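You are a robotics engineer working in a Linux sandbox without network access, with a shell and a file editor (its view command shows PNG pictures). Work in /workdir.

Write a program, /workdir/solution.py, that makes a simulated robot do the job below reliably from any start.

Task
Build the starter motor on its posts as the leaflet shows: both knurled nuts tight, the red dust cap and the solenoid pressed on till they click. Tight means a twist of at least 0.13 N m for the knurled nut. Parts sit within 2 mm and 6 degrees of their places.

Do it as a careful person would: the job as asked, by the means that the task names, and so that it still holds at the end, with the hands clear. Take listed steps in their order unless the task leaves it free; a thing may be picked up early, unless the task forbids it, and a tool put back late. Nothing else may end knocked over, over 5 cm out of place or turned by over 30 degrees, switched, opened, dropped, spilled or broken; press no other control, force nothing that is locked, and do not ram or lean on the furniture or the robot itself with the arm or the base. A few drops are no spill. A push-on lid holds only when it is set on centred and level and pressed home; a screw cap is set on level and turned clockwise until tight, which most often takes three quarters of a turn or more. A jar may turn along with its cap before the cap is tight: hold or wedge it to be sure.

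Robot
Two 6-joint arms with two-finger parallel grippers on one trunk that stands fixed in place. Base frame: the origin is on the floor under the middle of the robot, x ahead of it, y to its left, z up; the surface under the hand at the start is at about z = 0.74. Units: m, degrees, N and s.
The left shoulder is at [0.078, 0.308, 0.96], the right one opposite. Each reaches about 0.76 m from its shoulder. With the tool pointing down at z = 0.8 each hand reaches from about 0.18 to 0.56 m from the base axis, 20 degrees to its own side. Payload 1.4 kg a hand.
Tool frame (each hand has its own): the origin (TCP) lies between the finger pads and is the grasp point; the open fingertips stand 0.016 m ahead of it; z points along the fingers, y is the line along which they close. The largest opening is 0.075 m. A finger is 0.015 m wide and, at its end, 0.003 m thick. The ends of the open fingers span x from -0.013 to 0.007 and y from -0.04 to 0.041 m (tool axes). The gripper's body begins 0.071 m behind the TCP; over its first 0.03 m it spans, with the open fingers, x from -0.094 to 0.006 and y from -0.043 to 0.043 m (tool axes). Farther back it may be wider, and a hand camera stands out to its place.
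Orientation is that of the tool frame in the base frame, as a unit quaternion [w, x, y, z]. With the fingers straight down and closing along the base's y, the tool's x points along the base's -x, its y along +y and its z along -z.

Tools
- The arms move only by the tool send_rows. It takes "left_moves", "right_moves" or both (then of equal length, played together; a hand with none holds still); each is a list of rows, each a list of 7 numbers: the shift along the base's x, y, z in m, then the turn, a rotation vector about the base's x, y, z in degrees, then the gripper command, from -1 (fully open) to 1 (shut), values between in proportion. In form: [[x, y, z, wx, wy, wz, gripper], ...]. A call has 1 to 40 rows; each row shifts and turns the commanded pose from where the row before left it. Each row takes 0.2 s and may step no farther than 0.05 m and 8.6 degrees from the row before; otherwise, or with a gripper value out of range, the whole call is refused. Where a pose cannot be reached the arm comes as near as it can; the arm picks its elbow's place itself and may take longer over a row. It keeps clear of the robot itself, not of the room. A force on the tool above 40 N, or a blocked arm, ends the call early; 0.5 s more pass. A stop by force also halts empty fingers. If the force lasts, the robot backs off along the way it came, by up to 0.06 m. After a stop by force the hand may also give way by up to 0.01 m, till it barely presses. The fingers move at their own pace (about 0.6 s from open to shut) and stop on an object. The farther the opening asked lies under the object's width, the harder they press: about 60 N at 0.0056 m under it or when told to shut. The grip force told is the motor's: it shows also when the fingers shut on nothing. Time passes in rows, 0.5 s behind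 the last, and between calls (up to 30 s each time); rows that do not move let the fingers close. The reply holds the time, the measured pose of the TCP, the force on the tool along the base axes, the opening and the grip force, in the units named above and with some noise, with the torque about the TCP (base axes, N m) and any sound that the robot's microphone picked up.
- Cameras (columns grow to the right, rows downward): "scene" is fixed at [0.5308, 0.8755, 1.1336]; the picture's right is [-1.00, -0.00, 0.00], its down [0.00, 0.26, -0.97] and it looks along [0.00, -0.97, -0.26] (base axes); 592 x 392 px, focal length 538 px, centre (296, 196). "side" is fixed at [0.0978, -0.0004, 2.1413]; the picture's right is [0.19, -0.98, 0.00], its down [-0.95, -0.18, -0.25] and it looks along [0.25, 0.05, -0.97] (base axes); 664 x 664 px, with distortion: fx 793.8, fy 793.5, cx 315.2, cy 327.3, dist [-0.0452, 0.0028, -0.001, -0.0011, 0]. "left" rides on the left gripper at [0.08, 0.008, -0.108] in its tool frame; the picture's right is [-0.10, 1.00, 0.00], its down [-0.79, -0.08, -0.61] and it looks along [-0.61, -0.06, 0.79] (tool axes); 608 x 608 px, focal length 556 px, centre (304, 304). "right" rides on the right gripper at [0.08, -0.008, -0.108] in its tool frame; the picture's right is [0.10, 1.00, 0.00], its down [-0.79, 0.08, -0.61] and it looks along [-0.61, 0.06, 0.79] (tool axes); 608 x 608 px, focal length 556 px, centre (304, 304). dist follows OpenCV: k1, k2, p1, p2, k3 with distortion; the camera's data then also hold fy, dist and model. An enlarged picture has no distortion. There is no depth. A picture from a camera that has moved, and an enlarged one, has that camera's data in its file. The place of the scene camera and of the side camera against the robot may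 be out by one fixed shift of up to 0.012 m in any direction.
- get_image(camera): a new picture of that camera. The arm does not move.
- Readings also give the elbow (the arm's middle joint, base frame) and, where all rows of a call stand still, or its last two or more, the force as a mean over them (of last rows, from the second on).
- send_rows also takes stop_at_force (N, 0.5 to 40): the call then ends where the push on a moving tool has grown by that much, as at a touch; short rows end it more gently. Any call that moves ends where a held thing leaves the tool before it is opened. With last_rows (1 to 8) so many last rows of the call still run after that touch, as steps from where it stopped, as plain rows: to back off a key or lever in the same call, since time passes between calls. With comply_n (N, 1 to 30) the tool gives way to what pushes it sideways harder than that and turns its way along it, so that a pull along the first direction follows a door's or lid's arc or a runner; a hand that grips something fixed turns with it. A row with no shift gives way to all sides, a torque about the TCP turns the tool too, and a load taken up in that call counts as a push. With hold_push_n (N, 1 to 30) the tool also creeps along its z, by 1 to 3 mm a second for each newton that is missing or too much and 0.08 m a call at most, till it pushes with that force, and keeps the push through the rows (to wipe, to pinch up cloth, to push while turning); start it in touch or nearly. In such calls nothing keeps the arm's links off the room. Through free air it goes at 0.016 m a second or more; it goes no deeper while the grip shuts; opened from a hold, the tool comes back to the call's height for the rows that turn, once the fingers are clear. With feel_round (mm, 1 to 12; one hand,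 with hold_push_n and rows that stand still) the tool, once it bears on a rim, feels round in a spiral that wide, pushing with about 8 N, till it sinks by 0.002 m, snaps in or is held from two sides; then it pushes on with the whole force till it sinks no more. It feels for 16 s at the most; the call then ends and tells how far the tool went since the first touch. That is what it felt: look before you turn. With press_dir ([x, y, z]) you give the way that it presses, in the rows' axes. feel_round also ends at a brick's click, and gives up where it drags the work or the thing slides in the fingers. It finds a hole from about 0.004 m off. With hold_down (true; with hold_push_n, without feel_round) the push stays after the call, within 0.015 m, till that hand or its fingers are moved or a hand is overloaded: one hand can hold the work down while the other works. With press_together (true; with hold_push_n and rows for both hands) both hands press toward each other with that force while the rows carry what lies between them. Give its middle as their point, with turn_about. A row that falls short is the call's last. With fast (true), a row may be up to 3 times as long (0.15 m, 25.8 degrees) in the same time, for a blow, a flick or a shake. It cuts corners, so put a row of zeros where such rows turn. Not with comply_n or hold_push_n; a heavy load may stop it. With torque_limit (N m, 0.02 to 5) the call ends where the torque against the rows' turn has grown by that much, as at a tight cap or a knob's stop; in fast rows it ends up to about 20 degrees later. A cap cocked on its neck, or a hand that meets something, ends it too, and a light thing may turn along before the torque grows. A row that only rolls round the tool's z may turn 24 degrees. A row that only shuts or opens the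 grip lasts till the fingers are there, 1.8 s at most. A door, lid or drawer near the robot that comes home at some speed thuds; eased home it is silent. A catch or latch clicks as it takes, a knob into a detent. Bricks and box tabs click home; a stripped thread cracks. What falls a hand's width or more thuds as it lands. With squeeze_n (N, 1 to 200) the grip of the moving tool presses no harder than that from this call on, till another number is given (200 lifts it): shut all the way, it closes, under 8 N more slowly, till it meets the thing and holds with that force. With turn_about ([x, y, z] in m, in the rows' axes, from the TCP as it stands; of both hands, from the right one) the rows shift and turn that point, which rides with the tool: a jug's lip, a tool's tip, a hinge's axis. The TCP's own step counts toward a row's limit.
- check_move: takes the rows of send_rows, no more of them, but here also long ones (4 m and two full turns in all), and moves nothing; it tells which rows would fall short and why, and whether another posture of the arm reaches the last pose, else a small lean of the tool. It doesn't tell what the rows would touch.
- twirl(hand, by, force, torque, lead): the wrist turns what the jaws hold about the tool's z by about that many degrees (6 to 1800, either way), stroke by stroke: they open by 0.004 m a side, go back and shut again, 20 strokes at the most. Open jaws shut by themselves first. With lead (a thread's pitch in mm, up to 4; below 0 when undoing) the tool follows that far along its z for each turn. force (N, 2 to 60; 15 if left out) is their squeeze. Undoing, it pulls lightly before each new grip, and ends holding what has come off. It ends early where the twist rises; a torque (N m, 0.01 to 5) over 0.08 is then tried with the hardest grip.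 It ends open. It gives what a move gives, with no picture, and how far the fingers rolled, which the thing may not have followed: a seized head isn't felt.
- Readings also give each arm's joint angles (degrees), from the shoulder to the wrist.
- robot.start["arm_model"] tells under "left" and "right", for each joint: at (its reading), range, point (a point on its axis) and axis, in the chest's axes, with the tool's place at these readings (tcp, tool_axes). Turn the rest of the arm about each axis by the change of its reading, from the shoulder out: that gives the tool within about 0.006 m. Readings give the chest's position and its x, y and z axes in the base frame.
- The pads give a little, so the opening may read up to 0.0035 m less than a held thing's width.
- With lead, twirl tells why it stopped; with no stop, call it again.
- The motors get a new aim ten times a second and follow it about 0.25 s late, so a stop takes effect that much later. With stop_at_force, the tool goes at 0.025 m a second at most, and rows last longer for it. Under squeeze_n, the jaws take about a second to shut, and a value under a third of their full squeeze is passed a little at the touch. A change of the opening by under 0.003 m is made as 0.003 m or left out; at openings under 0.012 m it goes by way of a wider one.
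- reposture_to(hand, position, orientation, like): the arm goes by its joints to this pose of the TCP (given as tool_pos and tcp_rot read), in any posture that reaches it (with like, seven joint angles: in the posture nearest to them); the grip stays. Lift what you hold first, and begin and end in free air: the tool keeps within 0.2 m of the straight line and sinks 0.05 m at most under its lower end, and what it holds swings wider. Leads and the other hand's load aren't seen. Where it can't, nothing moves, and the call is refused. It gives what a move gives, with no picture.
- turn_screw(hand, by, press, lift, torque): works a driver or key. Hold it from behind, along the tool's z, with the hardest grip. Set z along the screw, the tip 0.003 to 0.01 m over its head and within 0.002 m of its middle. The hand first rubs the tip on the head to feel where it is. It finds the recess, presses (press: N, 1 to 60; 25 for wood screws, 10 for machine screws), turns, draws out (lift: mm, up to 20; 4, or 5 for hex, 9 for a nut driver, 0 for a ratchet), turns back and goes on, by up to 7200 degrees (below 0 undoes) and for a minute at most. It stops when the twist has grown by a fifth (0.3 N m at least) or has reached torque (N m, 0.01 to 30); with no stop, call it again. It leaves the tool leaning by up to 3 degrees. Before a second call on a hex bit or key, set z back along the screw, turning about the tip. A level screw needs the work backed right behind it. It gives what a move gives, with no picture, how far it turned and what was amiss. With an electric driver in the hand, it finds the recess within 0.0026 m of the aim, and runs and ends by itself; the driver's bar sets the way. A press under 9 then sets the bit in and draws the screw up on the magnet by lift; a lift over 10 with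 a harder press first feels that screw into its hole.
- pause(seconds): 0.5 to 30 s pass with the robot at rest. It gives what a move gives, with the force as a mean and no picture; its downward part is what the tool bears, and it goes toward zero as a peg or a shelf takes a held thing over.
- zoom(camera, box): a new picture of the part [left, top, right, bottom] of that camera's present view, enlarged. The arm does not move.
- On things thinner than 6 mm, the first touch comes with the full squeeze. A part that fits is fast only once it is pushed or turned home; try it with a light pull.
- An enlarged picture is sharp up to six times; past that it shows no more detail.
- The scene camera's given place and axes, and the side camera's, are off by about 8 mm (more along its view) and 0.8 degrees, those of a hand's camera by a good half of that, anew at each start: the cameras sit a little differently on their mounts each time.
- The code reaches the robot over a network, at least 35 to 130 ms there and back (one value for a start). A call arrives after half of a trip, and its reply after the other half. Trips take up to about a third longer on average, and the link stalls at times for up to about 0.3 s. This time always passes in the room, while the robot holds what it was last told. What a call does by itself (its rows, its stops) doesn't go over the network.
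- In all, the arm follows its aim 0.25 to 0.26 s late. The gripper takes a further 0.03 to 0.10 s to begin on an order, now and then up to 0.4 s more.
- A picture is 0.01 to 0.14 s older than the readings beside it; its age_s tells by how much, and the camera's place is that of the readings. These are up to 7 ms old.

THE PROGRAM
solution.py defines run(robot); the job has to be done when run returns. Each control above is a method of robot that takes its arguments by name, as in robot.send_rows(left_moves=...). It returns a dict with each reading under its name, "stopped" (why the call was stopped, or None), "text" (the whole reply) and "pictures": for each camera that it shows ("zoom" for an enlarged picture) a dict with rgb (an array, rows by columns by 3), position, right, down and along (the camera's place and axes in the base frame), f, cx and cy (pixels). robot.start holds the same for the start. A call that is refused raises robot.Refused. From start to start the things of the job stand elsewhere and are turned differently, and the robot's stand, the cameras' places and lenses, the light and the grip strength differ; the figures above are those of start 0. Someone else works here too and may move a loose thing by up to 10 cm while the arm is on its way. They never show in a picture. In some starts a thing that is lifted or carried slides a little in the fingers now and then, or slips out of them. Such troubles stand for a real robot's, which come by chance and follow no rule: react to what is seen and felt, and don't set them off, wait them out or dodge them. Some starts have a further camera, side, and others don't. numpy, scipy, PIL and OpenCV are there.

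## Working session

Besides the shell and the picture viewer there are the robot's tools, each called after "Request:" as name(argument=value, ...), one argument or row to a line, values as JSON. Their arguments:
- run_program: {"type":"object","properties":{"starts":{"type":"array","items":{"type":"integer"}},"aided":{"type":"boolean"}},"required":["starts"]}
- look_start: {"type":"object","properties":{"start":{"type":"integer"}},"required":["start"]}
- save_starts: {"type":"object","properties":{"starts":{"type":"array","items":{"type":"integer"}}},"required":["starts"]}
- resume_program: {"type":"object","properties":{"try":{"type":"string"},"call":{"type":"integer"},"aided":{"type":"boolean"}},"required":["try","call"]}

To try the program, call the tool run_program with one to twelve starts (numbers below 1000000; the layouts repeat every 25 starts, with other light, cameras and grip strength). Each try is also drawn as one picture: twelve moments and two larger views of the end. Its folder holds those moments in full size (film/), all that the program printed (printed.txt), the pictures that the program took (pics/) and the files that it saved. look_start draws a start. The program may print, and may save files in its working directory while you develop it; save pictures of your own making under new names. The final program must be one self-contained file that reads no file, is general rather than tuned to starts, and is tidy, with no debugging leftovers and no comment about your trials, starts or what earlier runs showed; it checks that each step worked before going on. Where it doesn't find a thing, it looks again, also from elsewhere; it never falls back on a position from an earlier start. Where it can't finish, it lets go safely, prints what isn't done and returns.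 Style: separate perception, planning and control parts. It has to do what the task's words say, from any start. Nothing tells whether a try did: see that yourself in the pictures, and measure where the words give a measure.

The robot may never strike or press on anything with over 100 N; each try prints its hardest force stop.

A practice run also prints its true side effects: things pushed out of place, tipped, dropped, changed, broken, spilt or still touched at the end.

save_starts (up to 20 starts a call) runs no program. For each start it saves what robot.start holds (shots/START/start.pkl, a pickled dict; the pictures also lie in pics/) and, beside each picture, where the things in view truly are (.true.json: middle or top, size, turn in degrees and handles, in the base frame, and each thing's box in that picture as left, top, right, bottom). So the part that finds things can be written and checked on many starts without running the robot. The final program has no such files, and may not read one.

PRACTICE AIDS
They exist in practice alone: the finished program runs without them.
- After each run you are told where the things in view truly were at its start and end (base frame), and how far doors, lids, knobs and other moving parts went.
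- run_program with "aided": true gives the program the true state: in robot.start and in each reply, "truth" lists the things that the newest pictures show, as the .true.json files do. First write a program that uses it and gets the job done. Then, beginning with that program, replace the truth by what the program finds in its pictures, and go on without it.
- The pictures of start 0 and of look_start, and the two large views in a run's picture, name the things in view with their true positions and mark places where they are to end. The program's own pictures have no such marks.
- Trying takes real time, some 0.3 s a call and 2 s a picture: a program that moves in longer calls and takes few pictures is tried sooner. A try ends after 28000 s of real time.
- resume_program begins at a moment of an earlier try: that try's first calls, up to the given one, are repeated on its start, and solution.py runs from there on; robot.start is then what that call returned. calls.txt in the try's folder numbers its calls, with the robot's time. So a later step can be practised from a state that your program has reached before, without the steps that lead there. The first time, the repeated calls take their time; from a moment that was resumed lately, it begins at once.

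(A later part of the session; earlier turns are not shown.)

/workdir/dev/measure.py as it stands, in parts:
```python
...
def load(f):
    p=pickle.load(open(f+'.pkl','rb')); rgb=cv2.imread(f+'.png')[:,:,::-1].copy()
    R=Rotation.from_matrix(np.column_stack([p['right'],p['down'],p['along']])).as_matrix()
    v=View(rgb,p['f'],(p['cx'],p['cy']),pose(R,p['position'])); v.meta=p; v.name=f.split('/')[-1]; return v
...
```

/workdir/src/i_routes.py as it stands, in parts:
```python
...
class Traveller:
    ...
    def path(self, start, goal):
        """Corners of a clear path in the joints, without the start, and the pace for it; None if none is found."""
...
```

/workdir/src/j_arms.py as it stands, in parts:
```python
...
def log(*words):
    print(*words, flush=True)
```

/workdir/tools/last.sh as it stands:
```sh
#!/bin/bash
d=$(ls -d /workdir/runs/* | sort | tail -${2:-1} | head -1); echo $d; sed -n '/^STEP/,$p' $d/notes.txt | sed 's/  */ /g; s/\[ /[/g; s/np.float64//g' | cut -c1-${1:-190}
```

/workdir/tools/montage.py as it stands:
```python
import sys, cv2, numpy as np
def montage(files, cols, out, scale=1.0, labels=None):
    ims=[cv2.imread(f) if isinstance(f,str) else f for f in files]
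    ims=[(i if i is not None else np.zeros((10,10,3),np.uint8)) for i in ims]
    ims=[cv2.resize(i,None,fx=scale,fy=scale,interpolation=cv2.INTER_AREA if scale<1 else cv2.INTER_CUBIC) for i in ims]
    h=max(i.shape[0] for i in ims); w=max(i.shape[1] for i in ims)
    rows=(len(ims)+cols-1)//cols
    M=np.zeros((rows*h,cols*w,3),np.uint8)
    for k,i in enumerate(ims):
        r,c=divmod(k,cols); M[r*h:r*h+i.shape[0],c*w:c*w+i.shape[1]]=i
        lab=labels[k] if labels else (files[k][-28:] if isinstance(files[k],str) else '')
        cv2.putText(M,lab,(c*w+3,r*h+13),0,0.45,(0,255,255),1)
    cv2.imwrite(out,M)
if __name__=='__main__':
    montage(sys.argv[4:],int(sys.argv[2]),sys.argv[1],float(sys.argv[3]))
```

```bash
cd /workdir && tools/last.sh 250
```

```text
/workdir/runs/035_start87
STEP 13 call 531 real 1 in calls 1
== knurled nut left cost 1.5 tilt 50 lift 0.0 direct t 774.1
312 785.8 locate score [0.87] n [115] moved [-1.2 -6.93 0.74 -0.09 0.52 -0.12]
313 791.9 at grip miss [0.26 -0.25 0.76 0.13 -0.16 -0.42]
314 793.8 shut width 0.0168 miss [-0.53 0.65 -0.22 0.43 -0.01 -0.48]
315 794.8 lifted miss [0.39 -0.95 4.76 -0.31 -0.19 0.06] grams 34
316 796.0 out grams 16
317 800.0 above grams 46
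318 805.1 load score [0.64 0.4 ] n [98 43] anchors [0.59 0.64] moved [-0.43 -0. 0.99 1.12 3.25 0.28] sd [0.35 0.34 0.25 1.34 1.33 1.81]
319 805.1 miss miss [0.45 -0.7 -8.73 -1.31 -3.14 -0.17] foot [-0.23 0.58 181.73]
320 811.0 settled done True foot [0.4 0.36 172.66]
321 811.0 load score [0.68 0.51] n [98 41] anchors [0.6 0.66] moved [-0.43 0.2 0.11 0.67 1.75 0.1 ] sd [0.32 0.33 0.23 1.28 1.25 1.78]
322 811.0 miss miss [-0.26 -1.04 0.75 -1.14 -3.63 -0.89] foot [0.48 0.9 172.25]
323 816.7 settled done True foot [0.78 -0.45 173.47]
324 816.7 load score [0.67 0.44] n [99 40] anchors [0.55 0.68] moved [-0.45 0.29 0.03 0.11 0.2 0. ] sd [0.33 0.34 0.23 1.33 1.27 1.77]
325 816.7 miss miss [-0.32 0.21 -0.31 -0.71 -1.87 0.26] foot [0.53 -0.35 173.31]
326 818.4 swing foot [0.74 -0.18 168.55] strain [-0.14 0.21 -0.36 0.76 0.05 -0.05]
327 819.5 swing foot [1.07 -0.52 164.67] strain [-0.21 0.12 -0.35 0.99 -0.02 -0.05]
328 820.5 swing foot [1.07 -0.52 164.67] strain [-0.21 0.25 -0.35 0.99 -0.02 -0.05]
329 821.5 swing foot [0.98 -0.71 164.45] strain [-0.23 0.35 -0.38 1.04 -0.01 -0.06]
330 822.6 swing foot [1.06 -0.71 164.45] strain [-0.23 0.46 -0.37 1.05 -0.01 -0.06]
331 822.6 nut on foot [1.06 -0.71 164.45]
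332 824.9 after score [0.76 0.74] n [115 116] moved [-0.32 0.1 5.47 -0.7 0.23 0.89]
strokes left 20 160
mid 11
333 831.2 nut0 score [0.74 0.72] n [115 116] moved [-0.46 0.09 5.6 -0.78 0.36 -0.29]
334 846.1 stroke k 0 w 0.0168 w2 0.0162 twist 0.056 strain [-0.19 -0.24 0.29 -0.64 0.08 -0.43] miss [3.32 1.17 0.63 -0.27 -0.69 -0.12] T [-0.05, -0.18, 0.07] t 
335 863.5 stroke k 1 w 0.0174 w2 0.0174 twist 0.057 strain [-0.08 0.06 -0.41 -0.15 -0.02 -0.34] miss [2.91 0.06 1.45 -0.3 -0.54 -0.13] T [0.06, -0.06, 0.03] t 
336 871.8 nut score [0.77 0.71] n [115 116] moved [-0.43 -0.04 5.11 -1.67 0.32 0.67]
337 882.1 stroke k 2 w 0.0162 w2 0.0162 twist 0.007 strain [-0.18 -0.55 0.48 -0.57 0.03 -0.15] miss [2.25 1.5 2.21 -0.29 -0.62 0.14] T [0.02, -0.14, 0.01] t 
338 899.5 stroke k 3 w 0.0174 w2 0.0174 twist 0.131 strain [-0.16 0.38 -1.27 0.84 0.37 -0.55] miss [2.8 2.24 2.49 0.24 -0.4 -0.25] T [0.0, -0.05, 0.08] t 
339 907.8 nut score [0.77 0.69] n [115 101] moved [0.17 -0.51 3.88 -1.26 0.74 -0.9 ]
340 917.9 stroke k 4 w 0.0159 w2 0.0159 twist 0.102 strain [-0.25 0.24 -0.9 0.76 0.29 -0.42] miss [2.15 3.17 2. 0.25 -0.18 -0.03] T [0.03, -0.09, 0.02] t 
341 935.3 stroke k 5 w 0.0174 w2 0.0174 twist 0.13 strain [-0.28 0.57 -1.23 1.09 0.3 -0.51] miss [2. 3.59 0.83 0.41 0.07 -0.09] T [0.0, -0.02, 0.03] t 
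342 943.5 nut score [0.76 0.69] n [114 107] moved [0.13 -0.53 2.93 -1.53 0.49 0.87]
343 947.1 tighten sq 20 i 1 twist 0.027 miss [-0.52 0.35 -0.63 0.16 -0.1 -0.12] T [0.02, -0.04, 0.04] t 
344 948.2 tighten sq 20 i 2 twist 0.006 miss [-0.63 0.73 -0.72 0.18 0.01 0.01] T [0.0, 0.0, 0.07] t 
345 949.2 tighten sq 20 i 3 twist -0.014 miss [-0.61 1.11 -0.69 0.05 0.11 0.18] T [-0.02, 0.11, 0.0] t 
346 950.5 tighten sq 20 i 5 twist 0.001 miss [-1.15 0.57 -0.77 0.2 0.06 -0.04] T [0.12, 0.03, 0.06] t 
347 955.7 tighten sq 30 i 1 twist 0.071 miss [-0.6 0.11 0.92 0.02 -0.18 -0.34] T [0.06, -0.05, 0.04] t 
348 956.7 tighten sq 30 i 2 twist 0.055 miss [-0.8 0.11 0.81 -0.15 -0.16 -0.23] T [0.0, -0.05, 0.08] t 
349 957.7 tighten sq 30 i 3 twist 0.068 miss [-0.8 0.31 1.02 -0.16 -0.36 -0.24] T [-0.02, -0.1, 0.04] t 
350 959.0 tighten sq 30 i 5 twist 0.035 miss [-0.97 0.56 1.1 0.17 -0.24 -0.23] T [0.15, 0.05, 0.0] t 
351 966.0 nut end score [0.78 0.72] n [114 116] moved [0.17 -0.11 2.66 -0.75 0.74 -0.2 ]
STEP 14 call 623 real 666 in calls 657
== knurled nut right cost 1.5 tilt 50 lift 0.0 direct t 966.0
352 976.7 locate score [0.8] n [115] moved [-0.52 -0.52 -0.3 -0.49 0.57 -0. ]
353 981.7 at grip miss [0.12 0.02 0.31 -0.22 0.03 0.05]
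354 983.8 shut width 0.0162 miss [1.05 -0.16 0.84 -0.18 -0.23 -0.18]
355 985.3 lifted miss [0.93 0.52 2.4 0.14 -0.28 0.03] grams 23
356 986.6 out grams 10
357 990.5 above grams 33
358 996.1 load score [0.73 0.4 ] n [91 46] anchors [0.63 0.68] moved [-0.8 -0.72 0.65 -1.43 1.68 -0.06] sd [0.33 0.34 0.24 1.26 1.3 1.84]
359 996.1 miss miss [0.7 2.06 -7.84 1.79 -2.33 0.25] foot [-0.57 -1.87 180.84]
360 1000.8 settled done True foot [0.6 0.38 173.1 ]
361 1000.8 load score [0.77 0.42] n [90 48] anchors [0.58 0.69] moved [-0.03 -0.01 0.03 -0.78 0.87 -0.02] sd [0.32 0.35 0.22 1.24 1.26 1.81]
362 1000.8 miss miss [-0.44 0.1 0.22 1.41 -1.71 -0.22] foot [0.6 0.08 172.78]
363 1002.5 swing foot [0.38 0.08 168.87] strain [-0.1 0.28 -0.23 0.24 -0.06 0.03]
364 1003.5 swing foot [0.39 0.12 168.62] strain [-0.11 0.68 -0.21 0.24 -0.05 0.06]
365 1004.6 swing foot [0.29 0.32 168.45] strain [-0.05 1.06 -0.2 0.26 0.02 0.07]
366 1009.4 wiggle foot [0.68 -2.01 164.97] strain [0.23 -0.35 0.02 -0.2 0.08 0.2 ]
367 1009.4 nut on foot [0.68 -2.01 164.97]
368 1011.7 after score [0.75 0.71] n [115 116] moved [0.11 -0.06 5.8 0.2 1.04 -0.07]
strokes left 0 160
mid 0
369 1028.4 nut0 score [0.8 0.78] n [115 116] moved [0.14 -0.31 5.49 -0.74 -0.07 -0.34]
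stopped: a pose was out of reach
370 1040.8 stroke k 0 w 0.0162 w2 0.0162 twist 0.058 strain [-0.08 -0.15 0.22 0.08 -0.39 -0.29] miss [3.32 1.5 0.43 -0.61 0.64 -32.76] T [-0.06, 0.0, 0.04] t 
stopped: a pose was out of reach
stopped: a pose was out of reach
371 1055.1 stroke k 1 w 0.0162 w2 0.0162 twist 0.058 strain [-0.08 -0.15 0.22 0.08 -0.39 -0.29] miss [3.65 1.58 0.85 -0.33 0.2 -32.41] T [0.04, -0.04, 0.04] t 
stopped: a pose was out of reach
372 1057.2 nut score [0.75 0.78] n [114 116] moved [0. -0.28 4.82 -0.32 -0.17 -0.46]
stopped: a pose was out of reach
373 1068.9 stroke k 2 w 0.0162 w2 0.0162 twist 0.059 strain [-0.08 -0.15 0.22 0.08 -0.39 -0.29] miss [2.8 1.73 2.02 -0.03 0.31 -38.04] T [0.01, -0.06, 0.06] t 
stopped: a pose was out of reach
stopped: a pose was out of reach
374 1081.7 stroke k 3 w 0.0159 w2 0.0159 twist 0.059 strain [-0.08 -0.15 0.22 0.08 -0.39 -0.29] miss [3.84 3.74 -1.19 0.91 0.51 -37.51] T [0.09, 0.04, 0.06] t 
stopped: a pose was out of reach
375 1084.6 nut score [0.75 0.77] n [114 116] moved [-0.17 -0.21 4.77 -0.2 -0.48 0.82]
stopped: a pose was out of reach
376 1096.3 stroke k 4 w 0.0165 w2 0.0162 twist 0.059 strain [-0.08 -0.15 0.22 0.08 -0.39 -0.29] miss [2.61 2.16 0.81 -0.35 0.7 -38.93] T [0.0, -0.05, 0.04] t 
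stopped: a pose was out of reach
stopped: a pose was out of reach
377 1109.0 stroke k 5 w 0.0159 w2 0.0159 twist 0.059 strain [-0.08 -0.15 0.22 0.08 -0.39 -0.29] miss [2.76 1.74 -4.54 0.35 0.5 -37.73] T [-0.01, -0.09, 0.02] t 
stopped: a pose was out of reach
378 1111.3 nut score [0.75 0.79] n [114 116] moved [-0.22 0.1 4.7 -0.41 -0.47 1.19]
stopped: a pose was out of reach
379 1122.9 stroke k 6 w 0.0162 w2 0.0162 twist 0.059 strain [-0.08 -0.15 0.22 0.08 -0.39 -0.29] miss [2. 0.15 -3.02 0.25 1.41 -40.63] T [0.0, 0.06, 0.03] t 
stopped: a pose was out of reach
stopped: a pose was out of reach
380 1135.7 stroke k 7 w 0.0159 w2 0.0159 twist 0.059 strain [-0.08 -0.15 0.22 0.08 -0.39 -0.29] miss [2.54 0.63 -4.29 0.19 0.88 -39.81] T [-0.01, 0.06, 0.05] t 
stopped: a pose was out of reach
381 1138.0 nut score [0.75 0.79] n [114 115] moved [-0.26 0.05 4.69 -0.41 -0.34 1.46]
stopped: a pose was out of reach
382 1149.2 stroke k 8 w 0.0165 w2 0.0162 twist 0.059 strain [-0.08 -0.15 0.22 0.08 -0.39 -0.29] miss [2.41 1.31 -0.85 -0.38 0.72 -38.64] T [-0.02, -0.05, 0.05] t 
stopped: a pose was out of reach
stopped: a pose was out of reach
383 1161.9 stroke k 9 w 0.0159 w2 0.0159 twist 0.059 strain [-0.08 -0.15 0.22 0.08 -0.39 -0.29] miss [2.86 1.6 -2.78 0.51 0.75 -38.65] T [0.04, -0.03, 0.05] t 
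stopped: a pose was out of reach
384 1164.0 nut score [0.76 0.78] n [114 116] moved [-0.19 0.09 4.63 -0.32 -0.38 0.22]
stopped: a pose was out of reach
385 1175.0 stroke k 10 w 0.0159 w2 0.0159 twist 0.059 strain [-0.08 -0.15 0.22 0.08 -0.39 -0.29] miss [3.66 3.24 -3.25 0.61 0.82 -41.64] T [0.05, -0.08, 0.01] t 
stopped: a pose was out of reach
stopped: a pose was out of reach
386 1187.5 stroke k 11 w 0.0159 w2 0.0159 twist 0.059 strain [-0.08 -0.15 0.22 0.08 -0.39 -0.29] miss [4.26 4.93 -2.79 1.4 0.73 -39.17] T [-0.02, -0.04, 0.07] t 
stopped: a pose was out of reach
387 1190.4 nut score [0.76 0.78] n [114 116] moved [-0.19 0.06 4.59 -0.26 -0.39 0.27]
stopped: a pose was out of reach
388 1201.7 stroke k 12 w 0.0165 w2 0.0162 twist 0.059 strain [-0.08 -0.15 0.22 0.08 -0.39 -0.29] miss [3.31 2.56 0.06 0.25 1. -40.43] T [-0.01, 0.09, 0.06] t 
stopped: a pose was out of reach
stopped: a pose was out of reach
389 1215.1 stroke k 13 w 0.0162 w2 0.0162 twist 0.059 strain [-0.08 -0.15 0.22 0.08 -0.39 -0.29] miss [3.02 1.17 2.33 -0.31 0.62 -40.22] T [0.04, -0.07, 0.01] t 
stopped: a pose was out of reach
390 1217.2 nut score [0.74 0.78] n [114 116] moved [-0.08 0.16 4.83 -0.41 -0.25 0.19]
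stopped: a pose was out of reach
391 1228.2 stroke k 14 w 0.0159 w2 0.0159 twist 0.059 strain [-0.08 -0.15 0.22 0.08 -0.39 -0.29] miss [3.47 3.11 -3. 0.74 1.01 -42.62] T [0.0, 0.02, 0.03] t 
stopped: a pose was out of reach
stopped: a pose was out of reach
392 1241.7 stroke k 15 w 0.0165 w2 0.0162 twist 0.059 strain [-0.08 -0.15 0.22 0.08 -0.39 -0.29] miss [2.54 2.15 -2.14 0.35 0.85 -39.35] T [-0.02, -0.07, 0.05] t 
stopped: a pose was out of reach
393 1243.8 nut score [0.74 0.77] n [114 116] moved [-0.15 0.2 4.91 -0.34 -0.25 0.46]
stopped: a pose was out of reach
394 1255.5 stroke k 16 w 0.0159 w2 0.0159 twist 0.059 strain [-0.08 -0.15 0.22 0.08 -0.39 -0.29] miss [2.93 1.9 -4.11 0.54 0.87 -39.24] T [-0.02, 0.11, 0.05] t 
stopped: a pose was out of reach
stopped: a pose was out of reach
395 1268.3 stroke k 17 w 0.0159 w2 0.0159 twist 0.059 strain [-0.08 -0.15 0.22 0.08 -0.39 -0.29] miss [2.83 1.95 -1.06 0.08 0.89 -39.05] T [-0.01, -0.09, 0.04] t 
stopped: a pose was out of reach
396 1271.2 nut score [0.73 0.78] n [114 116] moved [-0.1 0.12 4.9 -0.35 -0.28 1.23]
stopped: a pose was out of reach
397 1282.7 stroke k 18 w 0.0165 w2 0.0162 twist 0.059 strain [-0.08 -0.15 0.22 0.08 -0.39 -0.29] miss [2.27 0.8 -0.45 -0.17 1.06 -41.58] T [-0.03, 0.14, 0.03] t 
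stopped: a pose was out of reach
stopped: a pose was out of reach
398 1294.9 stroke k 19 w 0.0162 w2 0.0162 twist 0.059 strain [-0.08 -0.15 0.22 0.08 -0.39 -0.29] miss [2.71 1.76 -6.38 0.56 0.85 -41.34] T [0.05, 0.04, 0.03] t 
stopped: a pose was out of reach
399 1297.8 nut score [0.73 0.77] n [115 116] moved [-0.08 0.11 4.86 -0.4 -0.3 0.09]
stopped: a pose was out of reach
400 1308.9 stroke k 20 w 0.0168 w2 0.0162 twist 0.059 strain [-0.08 -0.15 0.22 0.08 -0.39 -0.29] miss [2.1 1.35 -2.03 0.1 1.19 -42.06] T [0.04, -0.02, 0.03] t 
stopped: a pose was out of reach
stopped: a pose was out of reach
401 1321.6 stroke k 21 w 0.0159 w2 0.0159 twist 0.059 strain [-0.08 -0.15 0.22 0.08 -0.39 -0.29] miss [2.66 1.56 -4.44 0.17 0.66 -41.17] T [-0.01, 0.08, 0.05] t 
stopped: a pose was out of reach
402 1324.1 nut score [0.74 0.78] n [115 116] moved [-0.1 0.11 4.8 -0.4 -0.11 0.14]
stopped: a pose was out of reach
403 1335.7 stroke k 22 w 0.0165 w2 0.0162 twist 0.059 strain [-0.08 -0.15 0.22 0.08 -0.39 -0.29] miss [2.51 1.83 -1.2 0.51 1.11 -40.58] T [0.0, 0.06, 0.05] t 
stopped: a pose was out of reach
stopped: a pose was out of reach
404 1349.5 stroke k 23 w 0.0162 w2 0.0162 twist 0.059 strain [-0.08 -0.15 0.22 0.08 -0.39 -0.29] miss [2.07 0.15 1.03 -0.41 0.83 -41.46] T [-0.02, -0.03, 0.04] t 
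stopped: a pose was out of reach
405 1351.6 nut score [0.73 0.78] n [115 116] moved [-0.2 0.28 4.95 -0.32 -0.09 0.98]
stopped: a pose was out of reach
406 1363.0 stroke k 24 w 0.0159 w2 0.0159 twist 0.059 strain [-0.08 -0.15 0.22 0.08 -0.39 -0.29] miss [2.91 2.27 -1.97 1. 0.39 -39.6 ] T [0.05, 0.02, 0.06] t 
stopped: a pose was out of reach
stopped: a pose was out of reach
407 1376.7 stroke k 25 w 0.0165 w2 0.0162 twist 0.059 strain [-0.08 -0.15 0.22 0.08 -0.39 -0.29] miss [2.28 2.16 -0.95 0.19 1.33 -41.25] T [0.02, 0.05, 0.03] t 
stopped: a pose was out of reach
408 1379.2 nut score [0.74 0.78] n [114 115] moved [-0.16 0.24 5.02 -0.42 0.07 1.45]
stopped: a pose was out of reach
409 1390.9 stroke k 26 w 0.0162 w2 0.0159 twist 0.059 strain [-0.08 -0.15 0.22 0.08 -0.39 -0.29] miss [2.68 1.57 0.49 0.36 0.26 -38.43] T [-0.02, 0.13, 0.11] t 
stopped: a pose was out of reach
stopped: a pose was out of reach
410 1403.8 stroke k 27 w 0.0168 w2 0.0162 twist 0.059 strain [-0.08 -0.15 0.22 0.08 -0.39 -0.29] miss [2.08 1.43 -0.39 0.01 1.06 -40.75] T [0.0, 0.0, 0.07] t 
stopped: a pose was out of reach
411 1406.1 nut score [0.74 0.77] n [114 116] moved [-0.13 0.37 5.05 -0.26 -0.08 1.28]
stopped: a pose was out of reach
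412 1417.2 stroke k 28 w 0.0162 w2 0.0162 twist 0.059 strain [-0.08 -0.15 0.22 0.08 -0.39 -0.29] miss [2.44 0.85 1.57 -0.06 0.53 -41.2 ] T [-0.04, -0.07, 0.02] t 
stopped: a pose was out of reach
stopped: a pose was out of reach
413 1429.7 stroke k 29 w 0.0159 w2 0.0159 twist 0.059 strain [-0.08 -0.15 0.22 0.08 -0.39 -0.29] miss [2.98 1.79 -1.53 0.56 0.87 -42.92] T [-0.04, 0.07, 0.07] t 
stopped: a pose was out of reach
414 1432.4 nut score [0.76 0.77] n [115 116] moved [-0.1 0.31 5.01 -0.34 -0.17 1.17]
415 1438.9 tighten sq 10 i 1 twist -0.018 miss [-3.67 -3.77 0.63 -2.44 1.1 0.64] T [-0.03, -0.1, -0.08] t 
416 1439.9 tighten sq 10 i 2 twist 0.091 miss [-1.9 -2.78 1.12 -1.47 0.93 -0.27] T [0.08, 0.0, 0.03] t 
417 1441.0 tighten sq 10 i 3 twist 0.098 miss [-2.29 -2.8 0.59 -1.4 0.17 -0.43] T [-0.03, -0.08, 0.05] t 
418 1442.4 tighten sq 10 i 5 twist 0.044 miss [-2.7 -0.57 0.38 -1.64 0.91 0.53] T [-0.05, 0.03, 0.06] t 
419 1447.9 tighten sq 20 i 1 twist 0.118 miss [-0.53 -0.89 -3.28 -0.76 0.19 -0.4 ] T [0.03, -0.08, 0.03] t 
420 1449.0 tighten sq 20 i 2 twist 0.096 miss [-0.76 -1.07 -3.42 -0.81 -0.23 -0.36] T [-0.07, -0.09, 0.05] t 
421 1450.1 tighten sq 20 i 3 twist 0.105 miss [1.09 0.98 -3.48 -0.51 0. -0.14] T [-0.02, -0.02, 0.06] t 
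422 1451.3 tighten sq 20 i 5 twist 0.075 miss [1.15 0.79 -3.66 -0.93 0.34 0.24] T [-0.03, 0.03, 0.01] t 
423 1456.7 tighten sq 30 i 1 twist 0.048 miss [0.04 0.25 -1.93 -0.39 -0.05 -0.03] T [0.07, -0.01, 0.06] t 
424 1457.7 tighten sq 30 i 2 twist 0.049 miss [0.5 0.77 -2.32 -0.59 -0.03 0.13] T [-0.1, 0.0, 0.03] t 
425 1458.7 tighten sq 30 i 3 twist 0.119 miss [0.38 0.31 -2.11 -0.34 -0.23 -0.47] T [0.04, -0.08, 0.03] t 
426 1460.0 tighten sq 30 i 5 twist 0.042 miss [0.51 0.71 -1.98 -0.5 0.11 0.27] T [0.0, -0.05, 0.04] t 
427 1465.4 tighten sq 45 i 1 twist 0.045 miss [-0.57 -1.04 -3.2 -0.6 -0.32 -0.1 ] T [-0.18, -0.21, 0.05] t 
428 1466.4 tighten sq 45 i 2 twist 0.085 miss [0.98 0.87 -3.08 -0.22 0.11 -0.17] T [-0.03, 0.1, 0.02] t 
429 1467.4 tighten sq 45 i 3 twist 0.08 miss [0.39 0.06 -3.38 -0.31 -0.41 -0.27] T [-0.09, -0.08, 0.03] t 
430 1468.7 tighten sq 45 i 5 twist 0.024 miss [0.84 0.56 -3.27 -0.25 -0.15 0.12] T [-0.21, -0.05, 0.05] t 
431 1473.6 tighten sq 60 i 1 twist 0.044 miss [0.42 0.88 -1.84 -0.3 -0.02 0.04] T [-0.07, -0.04, 0.05] t 
432 1474.7 tighten sq 60 i 2 twist 0.005 miss [0.31 0.33 -1.82 -0.03 -0.32 0.07] T [0.06, -0.08, 0.0] t 
433 1475.7 tighten sq 60 i 3 twist -0.007 miss [0.38 0.07 -1.71 -0.67 0.18 0.43] T [0.0, 0.01, 0.06] t 
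434 1477.0 tighten sq 60 i 5 twist 0.031 miss [0.98 0.23 -1.95 -0.55 0.2 0.21] T [-0.07, -0.07, 0.02] t 
435 1481.7 nut end score [0.8 0.79] n [115 116] moved [-0.17 -0.14 5.34 -1. -0.18 0.05]
STEP 15 call 853 real 3156 in calls 3132
== solenoid plunger right cost 1.1 tilt -0 lift 0.0 direct t 1481.7
436 1490.1 locate score [0.78] n [231] moved [-1.23 -2.95 -0.49 -0.35 0.6 -0.15]
437 1493.0 at grip miss [-0.4 0.66 -0.53 0.36 0.47 -0.1 ]
438 1495.2 shut width 0.021 miss [-0.75 0.35 -0.72 0.25 0.53 -0.1 ]
439 1496.3 lifted miss [-1.17 -0.84 1.09 0.12 -0.05 0. ] grams 143
440 1497.3 out grams 137
441 1504.9 above grams 19
442 1515.0 load score [0.59 0.75] n [124 112] anchors [0.53 0.73] moved [0.87 -1.03 0.31 -0.37 -0.42 -0.17] sd [0.6 0.24 0.23 0.38 0.72 2.49]
443 1515.0 miss miss [-0.85 -0.31 -4.52 0.75 0.22 -0.07] foot [1.66 0.84 70.52]
444 1517.2 settled done True foot [1.27 0.46 67.34]
445 1517.2 load score [0.49 0.74] n [94 114] anchors [0.64 0.73] moved [-0.09 0.33 0.1 -0.01 -0.08 -0.01] sd [0.63 0.24 0.23 0.39 0.76 2.5 ]
446 1517.2 miss miss [-0.96 -0.01 -1.13 0.9 -0.04 0.58] foot [1.76 0.53 67.13]
447 1518.9 swing foot [-0.58 -1.01 60.82] strain [-0.05 -0.4 0.5 -0.55 -0.06 0.02]
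448 1519.9 swing foot [-0.81 -0.59 59.39] strain [-0.03 0.02 0.4 -0.35 0.12 0.03]
449 1521.1 down foot [-0.28 -0.24 54.3 ] strain [0.05 -0.94 1.76 -1.62 0.11 0.2 ]
450 1523.4 after score [0.57 0.7 ] n [160 146] moved [-0.51 -0.38 0.13 -0.24 0.28 -0.51]
STEP 16 call 880 real 3206 in calls 3179
== return spring right cost 1.4 tilt 30 lift 0.0 direct t 1523.4
451 1529.5 locate score [0.42] n [117] moved [-0.43 -0.76 -0.09 1.06 -2.12 0.01]
452 1532.6 at grip miss [1.08 0.45 -0.65 -0.04 -0.29 -0.21]
453 1535.0 shut width 0.0123 miss [-0.04 0.34 -0.79 -0.07 -0.03 -0.12]
454 1536.1 lifted miss [3.24 1.01 8.53 0.36 -1.11 -0.02] grams 117
455 1537.3 out grams 66
456 1543.3 above grams 10
457 1549.1 base score [0.74 0.76] n [184 190] at [-0.06 -58.38 54.04 -0.04 0.3 0.01]
458 1549.1 load score [0.67 0.41] n [102 28] anchors [0.7 0.62] moved [2.19 3.9 2.39 21.75 -12.37 -0.02] sd [0.28 0.44 0.36 1.4 1.26 2.23]
459 1549.1 miss miss [-3.68 -4.07 -6.39 -21.65 12.33 0.32] foot [4.31 4.45 108.39]
460 1556.3 settled done False foot [-1.2 -1.74 101.27]
461 1556.3 base score [0.77 0.74] n [130 173] at [0.05 -58.33 53.98 0.08 0.14 -0.1 ]
462 1556.3 load score [0.7 0.5] n [106 34] anchors [0.75 0.58] moved [0.16 0.87 1.02 3.24 -1.62 0.2 ] sd [0.27 0.38 0.35 1.22 0.97 2.37]
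463 1556.3 miss miss [1.62 1.04 -0.6 -12.72 10.88 0.08] foot [-1.08 -0.56 102.6 ]
464 1563.1 settled done False foot [-3.88 -5.95 105.62]
465 1563.1 base score [0.78 0.75] n [118 189] at [0.14 -58.36 53.87 0.09 0.1 -0.4 ]
466 1563.1 load score [0.76 0.49] n [104 33] anchors [0.74 0.55] moved [0.34 0.33 0.03 1.08 -0.94 0.04] sd [0.29 0.41 0.35 1.22 0.91 2.43]
467 1563.1 miss miss [3.54 7.11 -4.08 -7.25 7.6 -2.24] foot [-3.08 -6.6 106.08]
468 1570.0 settled done False foot [-2.89 -0.92 108.91]
469 1571.0 swing foot [-2.89 -0.8 108.79] strain [-0.02 0.79 0.74 -9.27 -0.28 0.11]
stopped: stopped in row 3 (right hand): the force on the tool passed its limit at 40 N (the readings are from after the stop); the commanded pose is now the measured one
470 1572.3 wiggle foot [-5.76 -7.19 113.92] strain [-0.19 -1.48 -0.64 1.49 0.81 -0.22]
471 1573.9 base score [0.29 0.14] n [211 191] at [0.14 -58.36 53.87 0.09 0.1 -0.4 ]
472 1573.9 load score [0.75 0. ] n [106 0] anchors [0.5 0.28] moved [-0.2 0.52 -0.35 1.95 -0.17 0.14] sd [0.56 0.9 1.26 1.2 0.93 2.44]
473 1573.9 miss miss [-21.77 -4.74 -0.95 -5.27 6.59 0.74] foot [22.38 4.93 102.95]
stopped: a pose was out of reach
474 1581.0 settled done False foot [17.21 4.56 102.47]
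475 1581.0 base score [0.3 0.14] n [213 190] at [0.14 -58.36 53.87 0.09 0.1 -0.4 ]
476 1581.0 load score [0.73 0. ] n [94 0] anchors [0.5 0.27] moved [0.28 0.37 -0.4 0.51 -0.18 0.1 ] sd [0.61 0.9 1.27 1.19 0.96 2.43]
477 1581.0 miss miss [-22.32 -4.46 -0.32 -5.42 7.79 0.89] foot [22.92 4.65 102.32]
stopped: a pose was out of reach
stopped: a pose was out of reach
stopped: a pose was out of reach
stopped: a pose was out of reach
478 1586.3 settled done False foot [-9.39 16.33 99.72]
479 1586.3 base score [0.21 0.22] n [206 124] at [0.14 -58.36 53.87 0.09 0.1 -0.4 ]
480 1586.3 load score [0.73 0.35] n [96 41] anchors [0.15 0.22] moved [-0.17 -0.52 0.67 -0.23 0.17 0.09] sd [0.57 0.73 0.96 1.13 0.92 2.46]
481 1586.3 miss miss [10.29 -15.18 1.61 -7.43 3.86 -3.81] foot [-9.57 15.8 100.39]
stopped: a pose was out of reach
482 1592.9 settled done False foot [-13.66 -0.21 99.32]
483 1594.0 swing foot [-15.2 -1.37 98.18] strain [0.06 -0.27 2.17 -3.64 1.9 -1.04]
484 1595.1 swing foot [-15.37 -1.52 97.93] strain [0.07 0.2 2.36 -3.81 1.91 -1.03]
485 1596.1 swing foot [-15.41 -1.39 97.82] strain [0.05 0.59 1.96 -3.52 1.91 -1.04]
486 1597.2 swing foot [-15.27 -1.26 97.7 ] strain [0.05 0.76 1.94 -3.46 1.91 -1.04]
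stopped: a pose was out of reach
487 1598.0 wiggle foot [-15.56 -1.7 98.03] strain [0.12 -1.2 0.81 0.44 0.33 0.17]
stopped: a pose was out of reach
488 1598.8 base score [0.21 0.25] n [152 179] at [0.14 -58.36 53.87 0.09 0.1 -0.4 ]
489 1598.8 load score [0.72 0.13] n [94 31] anchors [0.18 0.15] moved [0.85 1.19 -0.73 1.25 -0.87 0.06] sd [0.56 0.77 1.16 1.24 1.01 2.46]
490 1598.8 miss miss [15.53 3.76 6.41 -4.41 1.46 -1.86] foot [-15.02 -1.18 95.59]
stopped: a pose was out of reach
491 1605.4 settled done False foot [-4.2 6.26 99.52]
492 1605.4 base score [0.17 0.17] n [176 128] at [0.14 -58.36 53.87 0.09 0.1 -0.4 ]
493 1605.4 load score [0.76 0.4 ] n [94 39] anchors [0.15 0.21] moved [0.06 0.03 0.15 1.58 -0.63 0.15] sd [0.57 0.76 1.08 1.11 0.83 2.46]
494 1605.4 miss miss [4.74 -3.83 2.33 -4.11 4.95 -5.05] foot [-4.15 6.29 99.67]
495 1611.9 settled done False foot [1.99 1.77 101.09]
496 1611.9 base score [0.13 0.21] n [144 167] at [0.14 -58.36 53.87 0.09 0.1 -0.4 ]
497 1611.9 load score [0.69 0.6 ] n [105 32] anchors [0.18 0.23] moved [-0.21 -0.67 1.15 0.3 0.32 0.3 ] sd [0.55 0.76 1.04 1.19 0.88 2.46]
498 1611.9 miss miss [-1.23 1.27 -0.24 -3.39 5.58 -8.97] foot [1.76 1.11 102.24]
499 1618.0 settled done False foot [2.44 1.57 101.63]
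500 1619.0 swing foot [2.49 1.98 101.32] strain [-0.89 -0.1 -0.32 0.27 -0.8 0.16]
501 1620.0 swing foot [2.49 2.14 100.27] strain [-0.82 1.34 -1.73 1.14 -0.55 0.41]
stopped: a pose was out of reach
502 1621.1 wiggle foot [1.17 11.46 93.48] strain [0.4 -0.93 1.51 -0.73 0.13 0.41]
stopped: stopped in row 2 (right hand): the force on the tool passed its limit at 48 N (the readings are from after the stop); the commanded pose is now the measured one
503 1622.0 down foot [9.02 8.39 104.05] strain [0.4 -0.93 1.51 -0.72 0.13 0.41]
504 1623.0 swing foot [8.68 8.56 102.98] strain [0.39 0.7 1.38 -0.62 0.14 0.12]
505 1624.1 swing foot [8.27 8.66 102.56] strain [0.37 1.1 1.39 -0.64 0.15 -0.07]
506 1629.1 wiggle foot [7.81 16.96 100.71] strain [-0.45 5.48 -7.56 1.78 1.81 0.49]
507 1634.0 wiggle foot [8.05 18.94 100.29] strain [-0.55 3.11 -2.48 -0.14 1.99 0.67]
508 1636.6 after score [0.26 0.2 ] n [117 118] moved [-0.48 0.23 3.28 -0.04 -0.14 -0.02]
STEP 17 call 976 real 3923 in calls 3888
== solenoid right cost 1.5 tilt -40 lift 0.0 direct t 1636.6
509 1648.2 locate score [0.54] n [467] moved [0.81 -1.73 -0.27 1.18 1.92 0.2 ]
510 1652.4 at grip miss [0.49 0.04 -0.11 0.2 -0.28 0.3 ]
511 1653.8 shut width 0.0417 miss [0.28 -0.8 -0.46 0.02 -0.4 -0.03]
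512 1654.8 lifted miss [3.74 0.38 8.34 0.33 -0.91 -0.12] grams 190
513 1656.1 out grams 307
514 1661.8 above grams 323
515 1669.4 base score [0. 0.] n [0 0] at [0.14 -58.36 53.87 0.09 0.1 -0.4 ]
516 1669.4 load score [0.47 0.27] n [342 268] anchors [0.14 0.13] moved [0.71 -0.44 -0.29 -0.99 -0.43 1.42] sd [0.72 0.97 0.77 0.55 0.52 0.82]
517 1669.4 miss miss [0.14 2.22 -2.39 1.84 0.43 0.42] foot [0.61 -1.92 93.39]
518 1676.1 settled done True foot [0.72 0.23 90.84]
519 1676.1 base score [0. 0.] n [0 0] at [0.14 -58.36 53.87 0.09 0.1 -0.4 ]
520 1676.1 load score [0.48 0.3 ] n [359 260] anchors [0.13 0.13] moved [1.12 -1.47 0.29 -1.77 -0.89 0.78] sd [0.71 0.95 0.77 0.52 0.5 0.85]
521 1676.1 miss miss [-1.04 1.56 -0.06 1.73 0.94 -0.16] foot [1.8 -1.28 91.06]
522 1677.8 swing foot [-0.54 -2.28 85.81] strain [0.23 0.18 -0.52 0.1 -0.02 0.11]
523 1678.8 swing foot [-0.63 -2.19 85.81] strain [0.22 0.3 -0.53 0.1 -0.02 0.11]
524 1679.9 swing foot [-0.77 -2.2 85.01] strain [0.23 0.32 -0.57 0.17 0.02 0.14]
525 1682.4 swing foot [-2. -2.63 62.52] strain [0.21 -0.2 0.28 -0.3 -0.03 0.48]
526 1682.4 base score [0. 0.] n [0 0] at [0.14 -58.36 53.87 0.09 0.1 -0.4 ]
527 1682.4 load score [0.46 0.06] n [361 28] anchors [0.14 0.11] moved [-0.03 -0.13 -0.04 -0.32 -0.66 -0.6 ] sd [0.85 1.09 0.92 0.69 0.78 1.17]
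528 1682.4 before press foot [-2.03 -2.75 62.48]
529 1684.5 press f 3 foot [-2.83 -2.42 61.34] strain [0.31 -0.26 -0.25 0.16 0.54 0.43] F [-4.6, -0.1, 1.2] t stops so far: 2, the hardest at 48 N
530 1685.7 press f 6 foot [-2.37 -3.22 60.49] strain [0.4 -0.34 -0.26 0.21 0.47 0.37] F [-2.9, -0.3, 3.6] t stops so far: 2, the hardest at 48 N
531 1687.0 press f 9 foot [-2.29 -3.78 58.94] strain [0.41 -0.54 -0.13 0.17 0.26 0.41] F [-4.1, -1.0, 6.2] t stops so far: 2, the hardest at 48 N
532 1688.2 press f 12 foot [-1.97 -3.76 58.06] strain [0.42 -0.68 -0.06 0.25 0.25 0.41] F [-3.6, -1.8, 10.0] t stops so far: 2, the hardest at 48 N
533 1689.4 press f 15 foot [-1.89 -3.51 56.65] strain [0.4 -0.98 0.14 0.24 0.28 0.39] F [-1.6, -0.5, 12.1] t stops so far: 2, the hardest at 48 N
534 1690.8 press f 18 foot [3.88 -14.29 47.22] strain [1.53 -1.72 0.13 0.66 -1.16 -0.19] F [-2.2, -3.9, 13.7] t stops so far: 2, the hardest at 48 N
535 1692.0 press f 21 foot [4.67 -16.62 43.53] strain [1.8 -1.82 -0.45 1.38 -1.34 -0.5 ] F [3.7, -4.4, 15.1] t stops so far: 2, the hardest at 48 N
536 1693.2 press f 24 foot [-3.76 -39.51 -3. ] strain [1.45 -4.96 -1.43 2.78 -9.85 0. ] F [1.6, -2.9, 10.2] t stops so far: 2, the hardest at 48 N
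537 1694.5 press f 27 foot [-3.52 -39.47 -3.69] strain [1.42 -5. -1.46 2.96 -9.94 0.06] F [4.7, -1.3, 13.5] t stops so far: 2, the hardest at 48 N
538 1695.7 press f 30 foot [-3.56 -39.84 -4.5 ] strain [1.42 -5. -1.58 3.13 -10.06 0.29] F [-0.9, -3.0, 16.5] t stops so far: 2, the hardest at 48 N
539 1698.9 base score [0.24 0. ] n [109 0] at [0.14 -58.36 53.87 0.09 0.1 -0.4 ]
540 1698.9 load score [0.28 0.23] n [435 45] anchors [0.12 0.14] moved [-1.9 0.55 -3.49 17.35 11.68 -2.3 ] sd [0.7 1.06 0.94 0.83 0.52 1.02]
541 1698.9 after press foot [-6.34 -28.1 18.62]
542 1703.1 after score [0.13 0.06] n [420 18] moved [0.17 0.07 -0.5 0.04 -0.23 0.13]
STEP 18 call 1025 real 4103 in calls 4065
```

View /workdir/runs/035_start87/film.png

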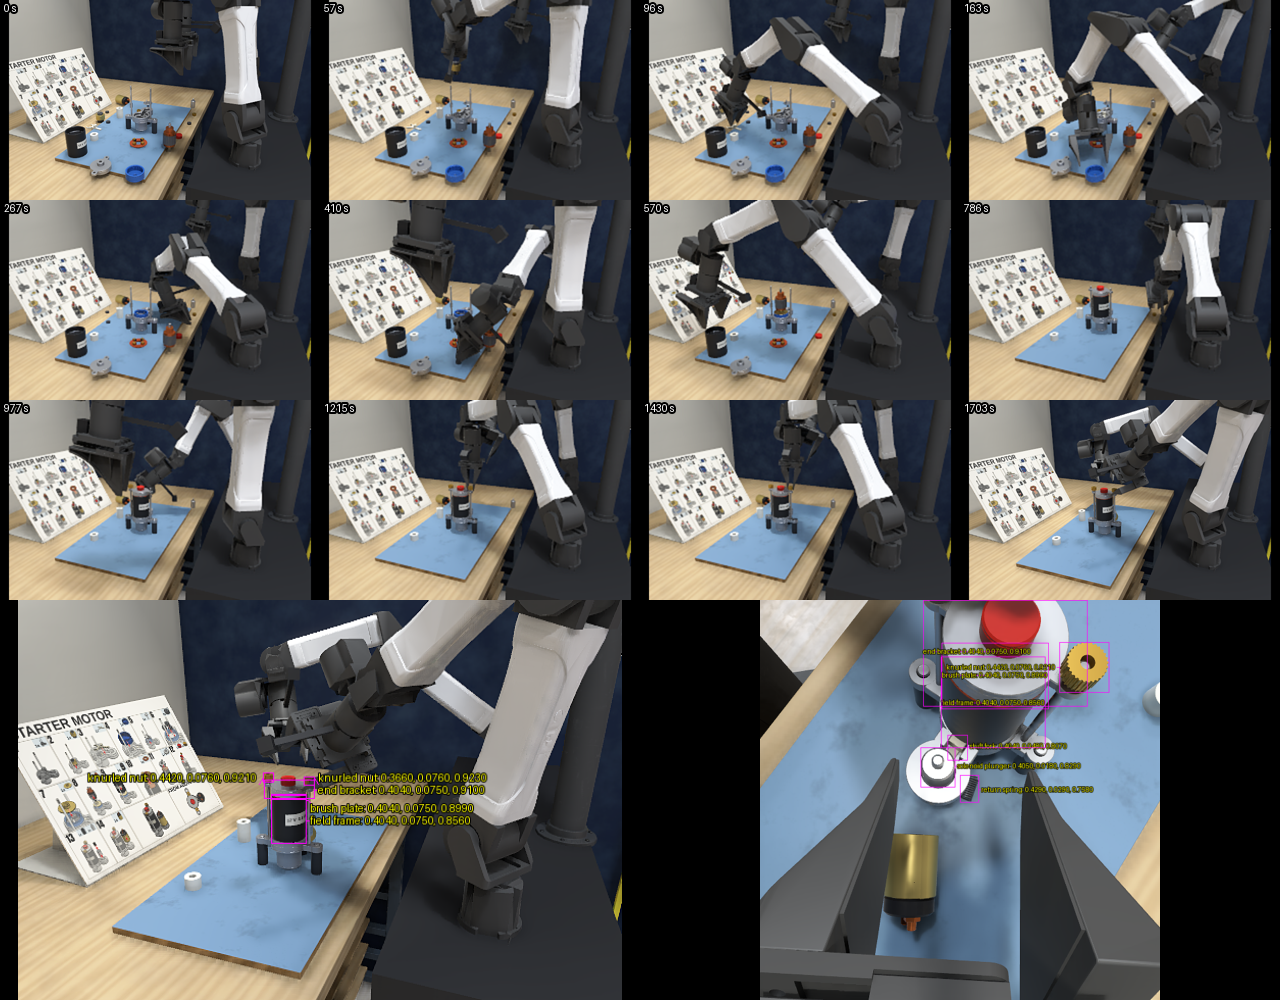

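```bash
cd /workdir && python - <<'E'
import pickle,sys,os
os.chdir('/tmp'); sys.path[:0]=['/workdir/src','/workdir/dev']
from devjob import *
L=pickle.load(open('/workdir/runs/035_start87/log.pkl','rb'))
n=0
for e in L:
    t=e['reply'].get('text','')
    if 'out of reach' in t and n<4:
        n+=1; print(e['n'],e['reply']['t'],[l[:260] for l in t.split('\n') if 'out of reach' in l],e['reply']['left_joint angles'],e['reply']['left_elbow'],e['reply']['right_tool_pos'],e['reply']['right_elbow'])
p=None
for e in L:
    if 't' in e['reply'] and 830<e['reply']['t']<875:
        print(e['n'],e['call'],e['reply']['t'],len(e['kw'].get('left_moves',[])),round(e['real'],1))
E
cd runs/035_start87/n; python ../../../tools/montage.py /tmp/m.png 2 0.75 451*jpg 458*jpg 462*jpg 466*jpg
```

```text
665 1040.8 ['left hand out of reach, approached as far as the arm can: row 27 (row 27: the arm would meet the other arm; short by 0.001 m and 5.0 degrees)'] [41.3, 39.7, 0.0, 62.7, 77.3, 90.2, -39.0] [0.2021, 0.176, 1.163] [0.4176, -0.1032, 1.0089] [0.1339, -0.2779, 1.2179]
667 1043.2 ['left hand out of reach, approached as far as the arm can: row 1 (row 1: the arm would meet the other arm; short by 0.006 m and 15.0 degrees)'] [41.2, 39.7, 0.0, 62.7, 77.3, 90.1, -39.0] [0.2021, 0.176, 1.163] [0.4175, -0.1031, 1.0089] [0.1339, -0.2779, 1.2179]
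670 1055.1 ['left hand out of reach, approached as far as the arm can: row 1 (row 1: the arm would meet the other arm; short by 0.0 m and 5.0 degrees)'] [41.2, 39.6, 0.0, 62.8, 77.2, 89.7, -39.5] [0.2021, 0.176, 1.163] [0.4175, -0.1029, 1.0085] [0.1339, -0.2779, 1.2179]
672 1057.2 ['left hand out of reach, approached as far as the arm can: row 1 (row 1: the arm would meet the other arm; short by 0.003 m and 14.0 degrees)'] [41.1, 39.5, 0.0, 62.9, 77.2, 89.5, -39.5] [0.2019, 0.176, 1.1641] [0.4175, -0.1028, 1.0085] [0.1339, -0.2779, 1.2179]
571 send_rows 831.2 0 1.2
574 send_rows 833.8 6 1.4
575 send_rows 837.0 13 2.0
576 send_rows 838.9 2 6.9
577 send_rows 846.1 33 54.3
578 send_rows 847.2 2 4.4
579 send_rows 854.4 33 29.1
580 send_rows 856.3 2 7.7
581 send_rows 863.5 33 50.3
582 send_rows 864.5 2 4.6
583 send_rows 871.8 33 16.2
586 send_rows 874.9 2 10.5
```

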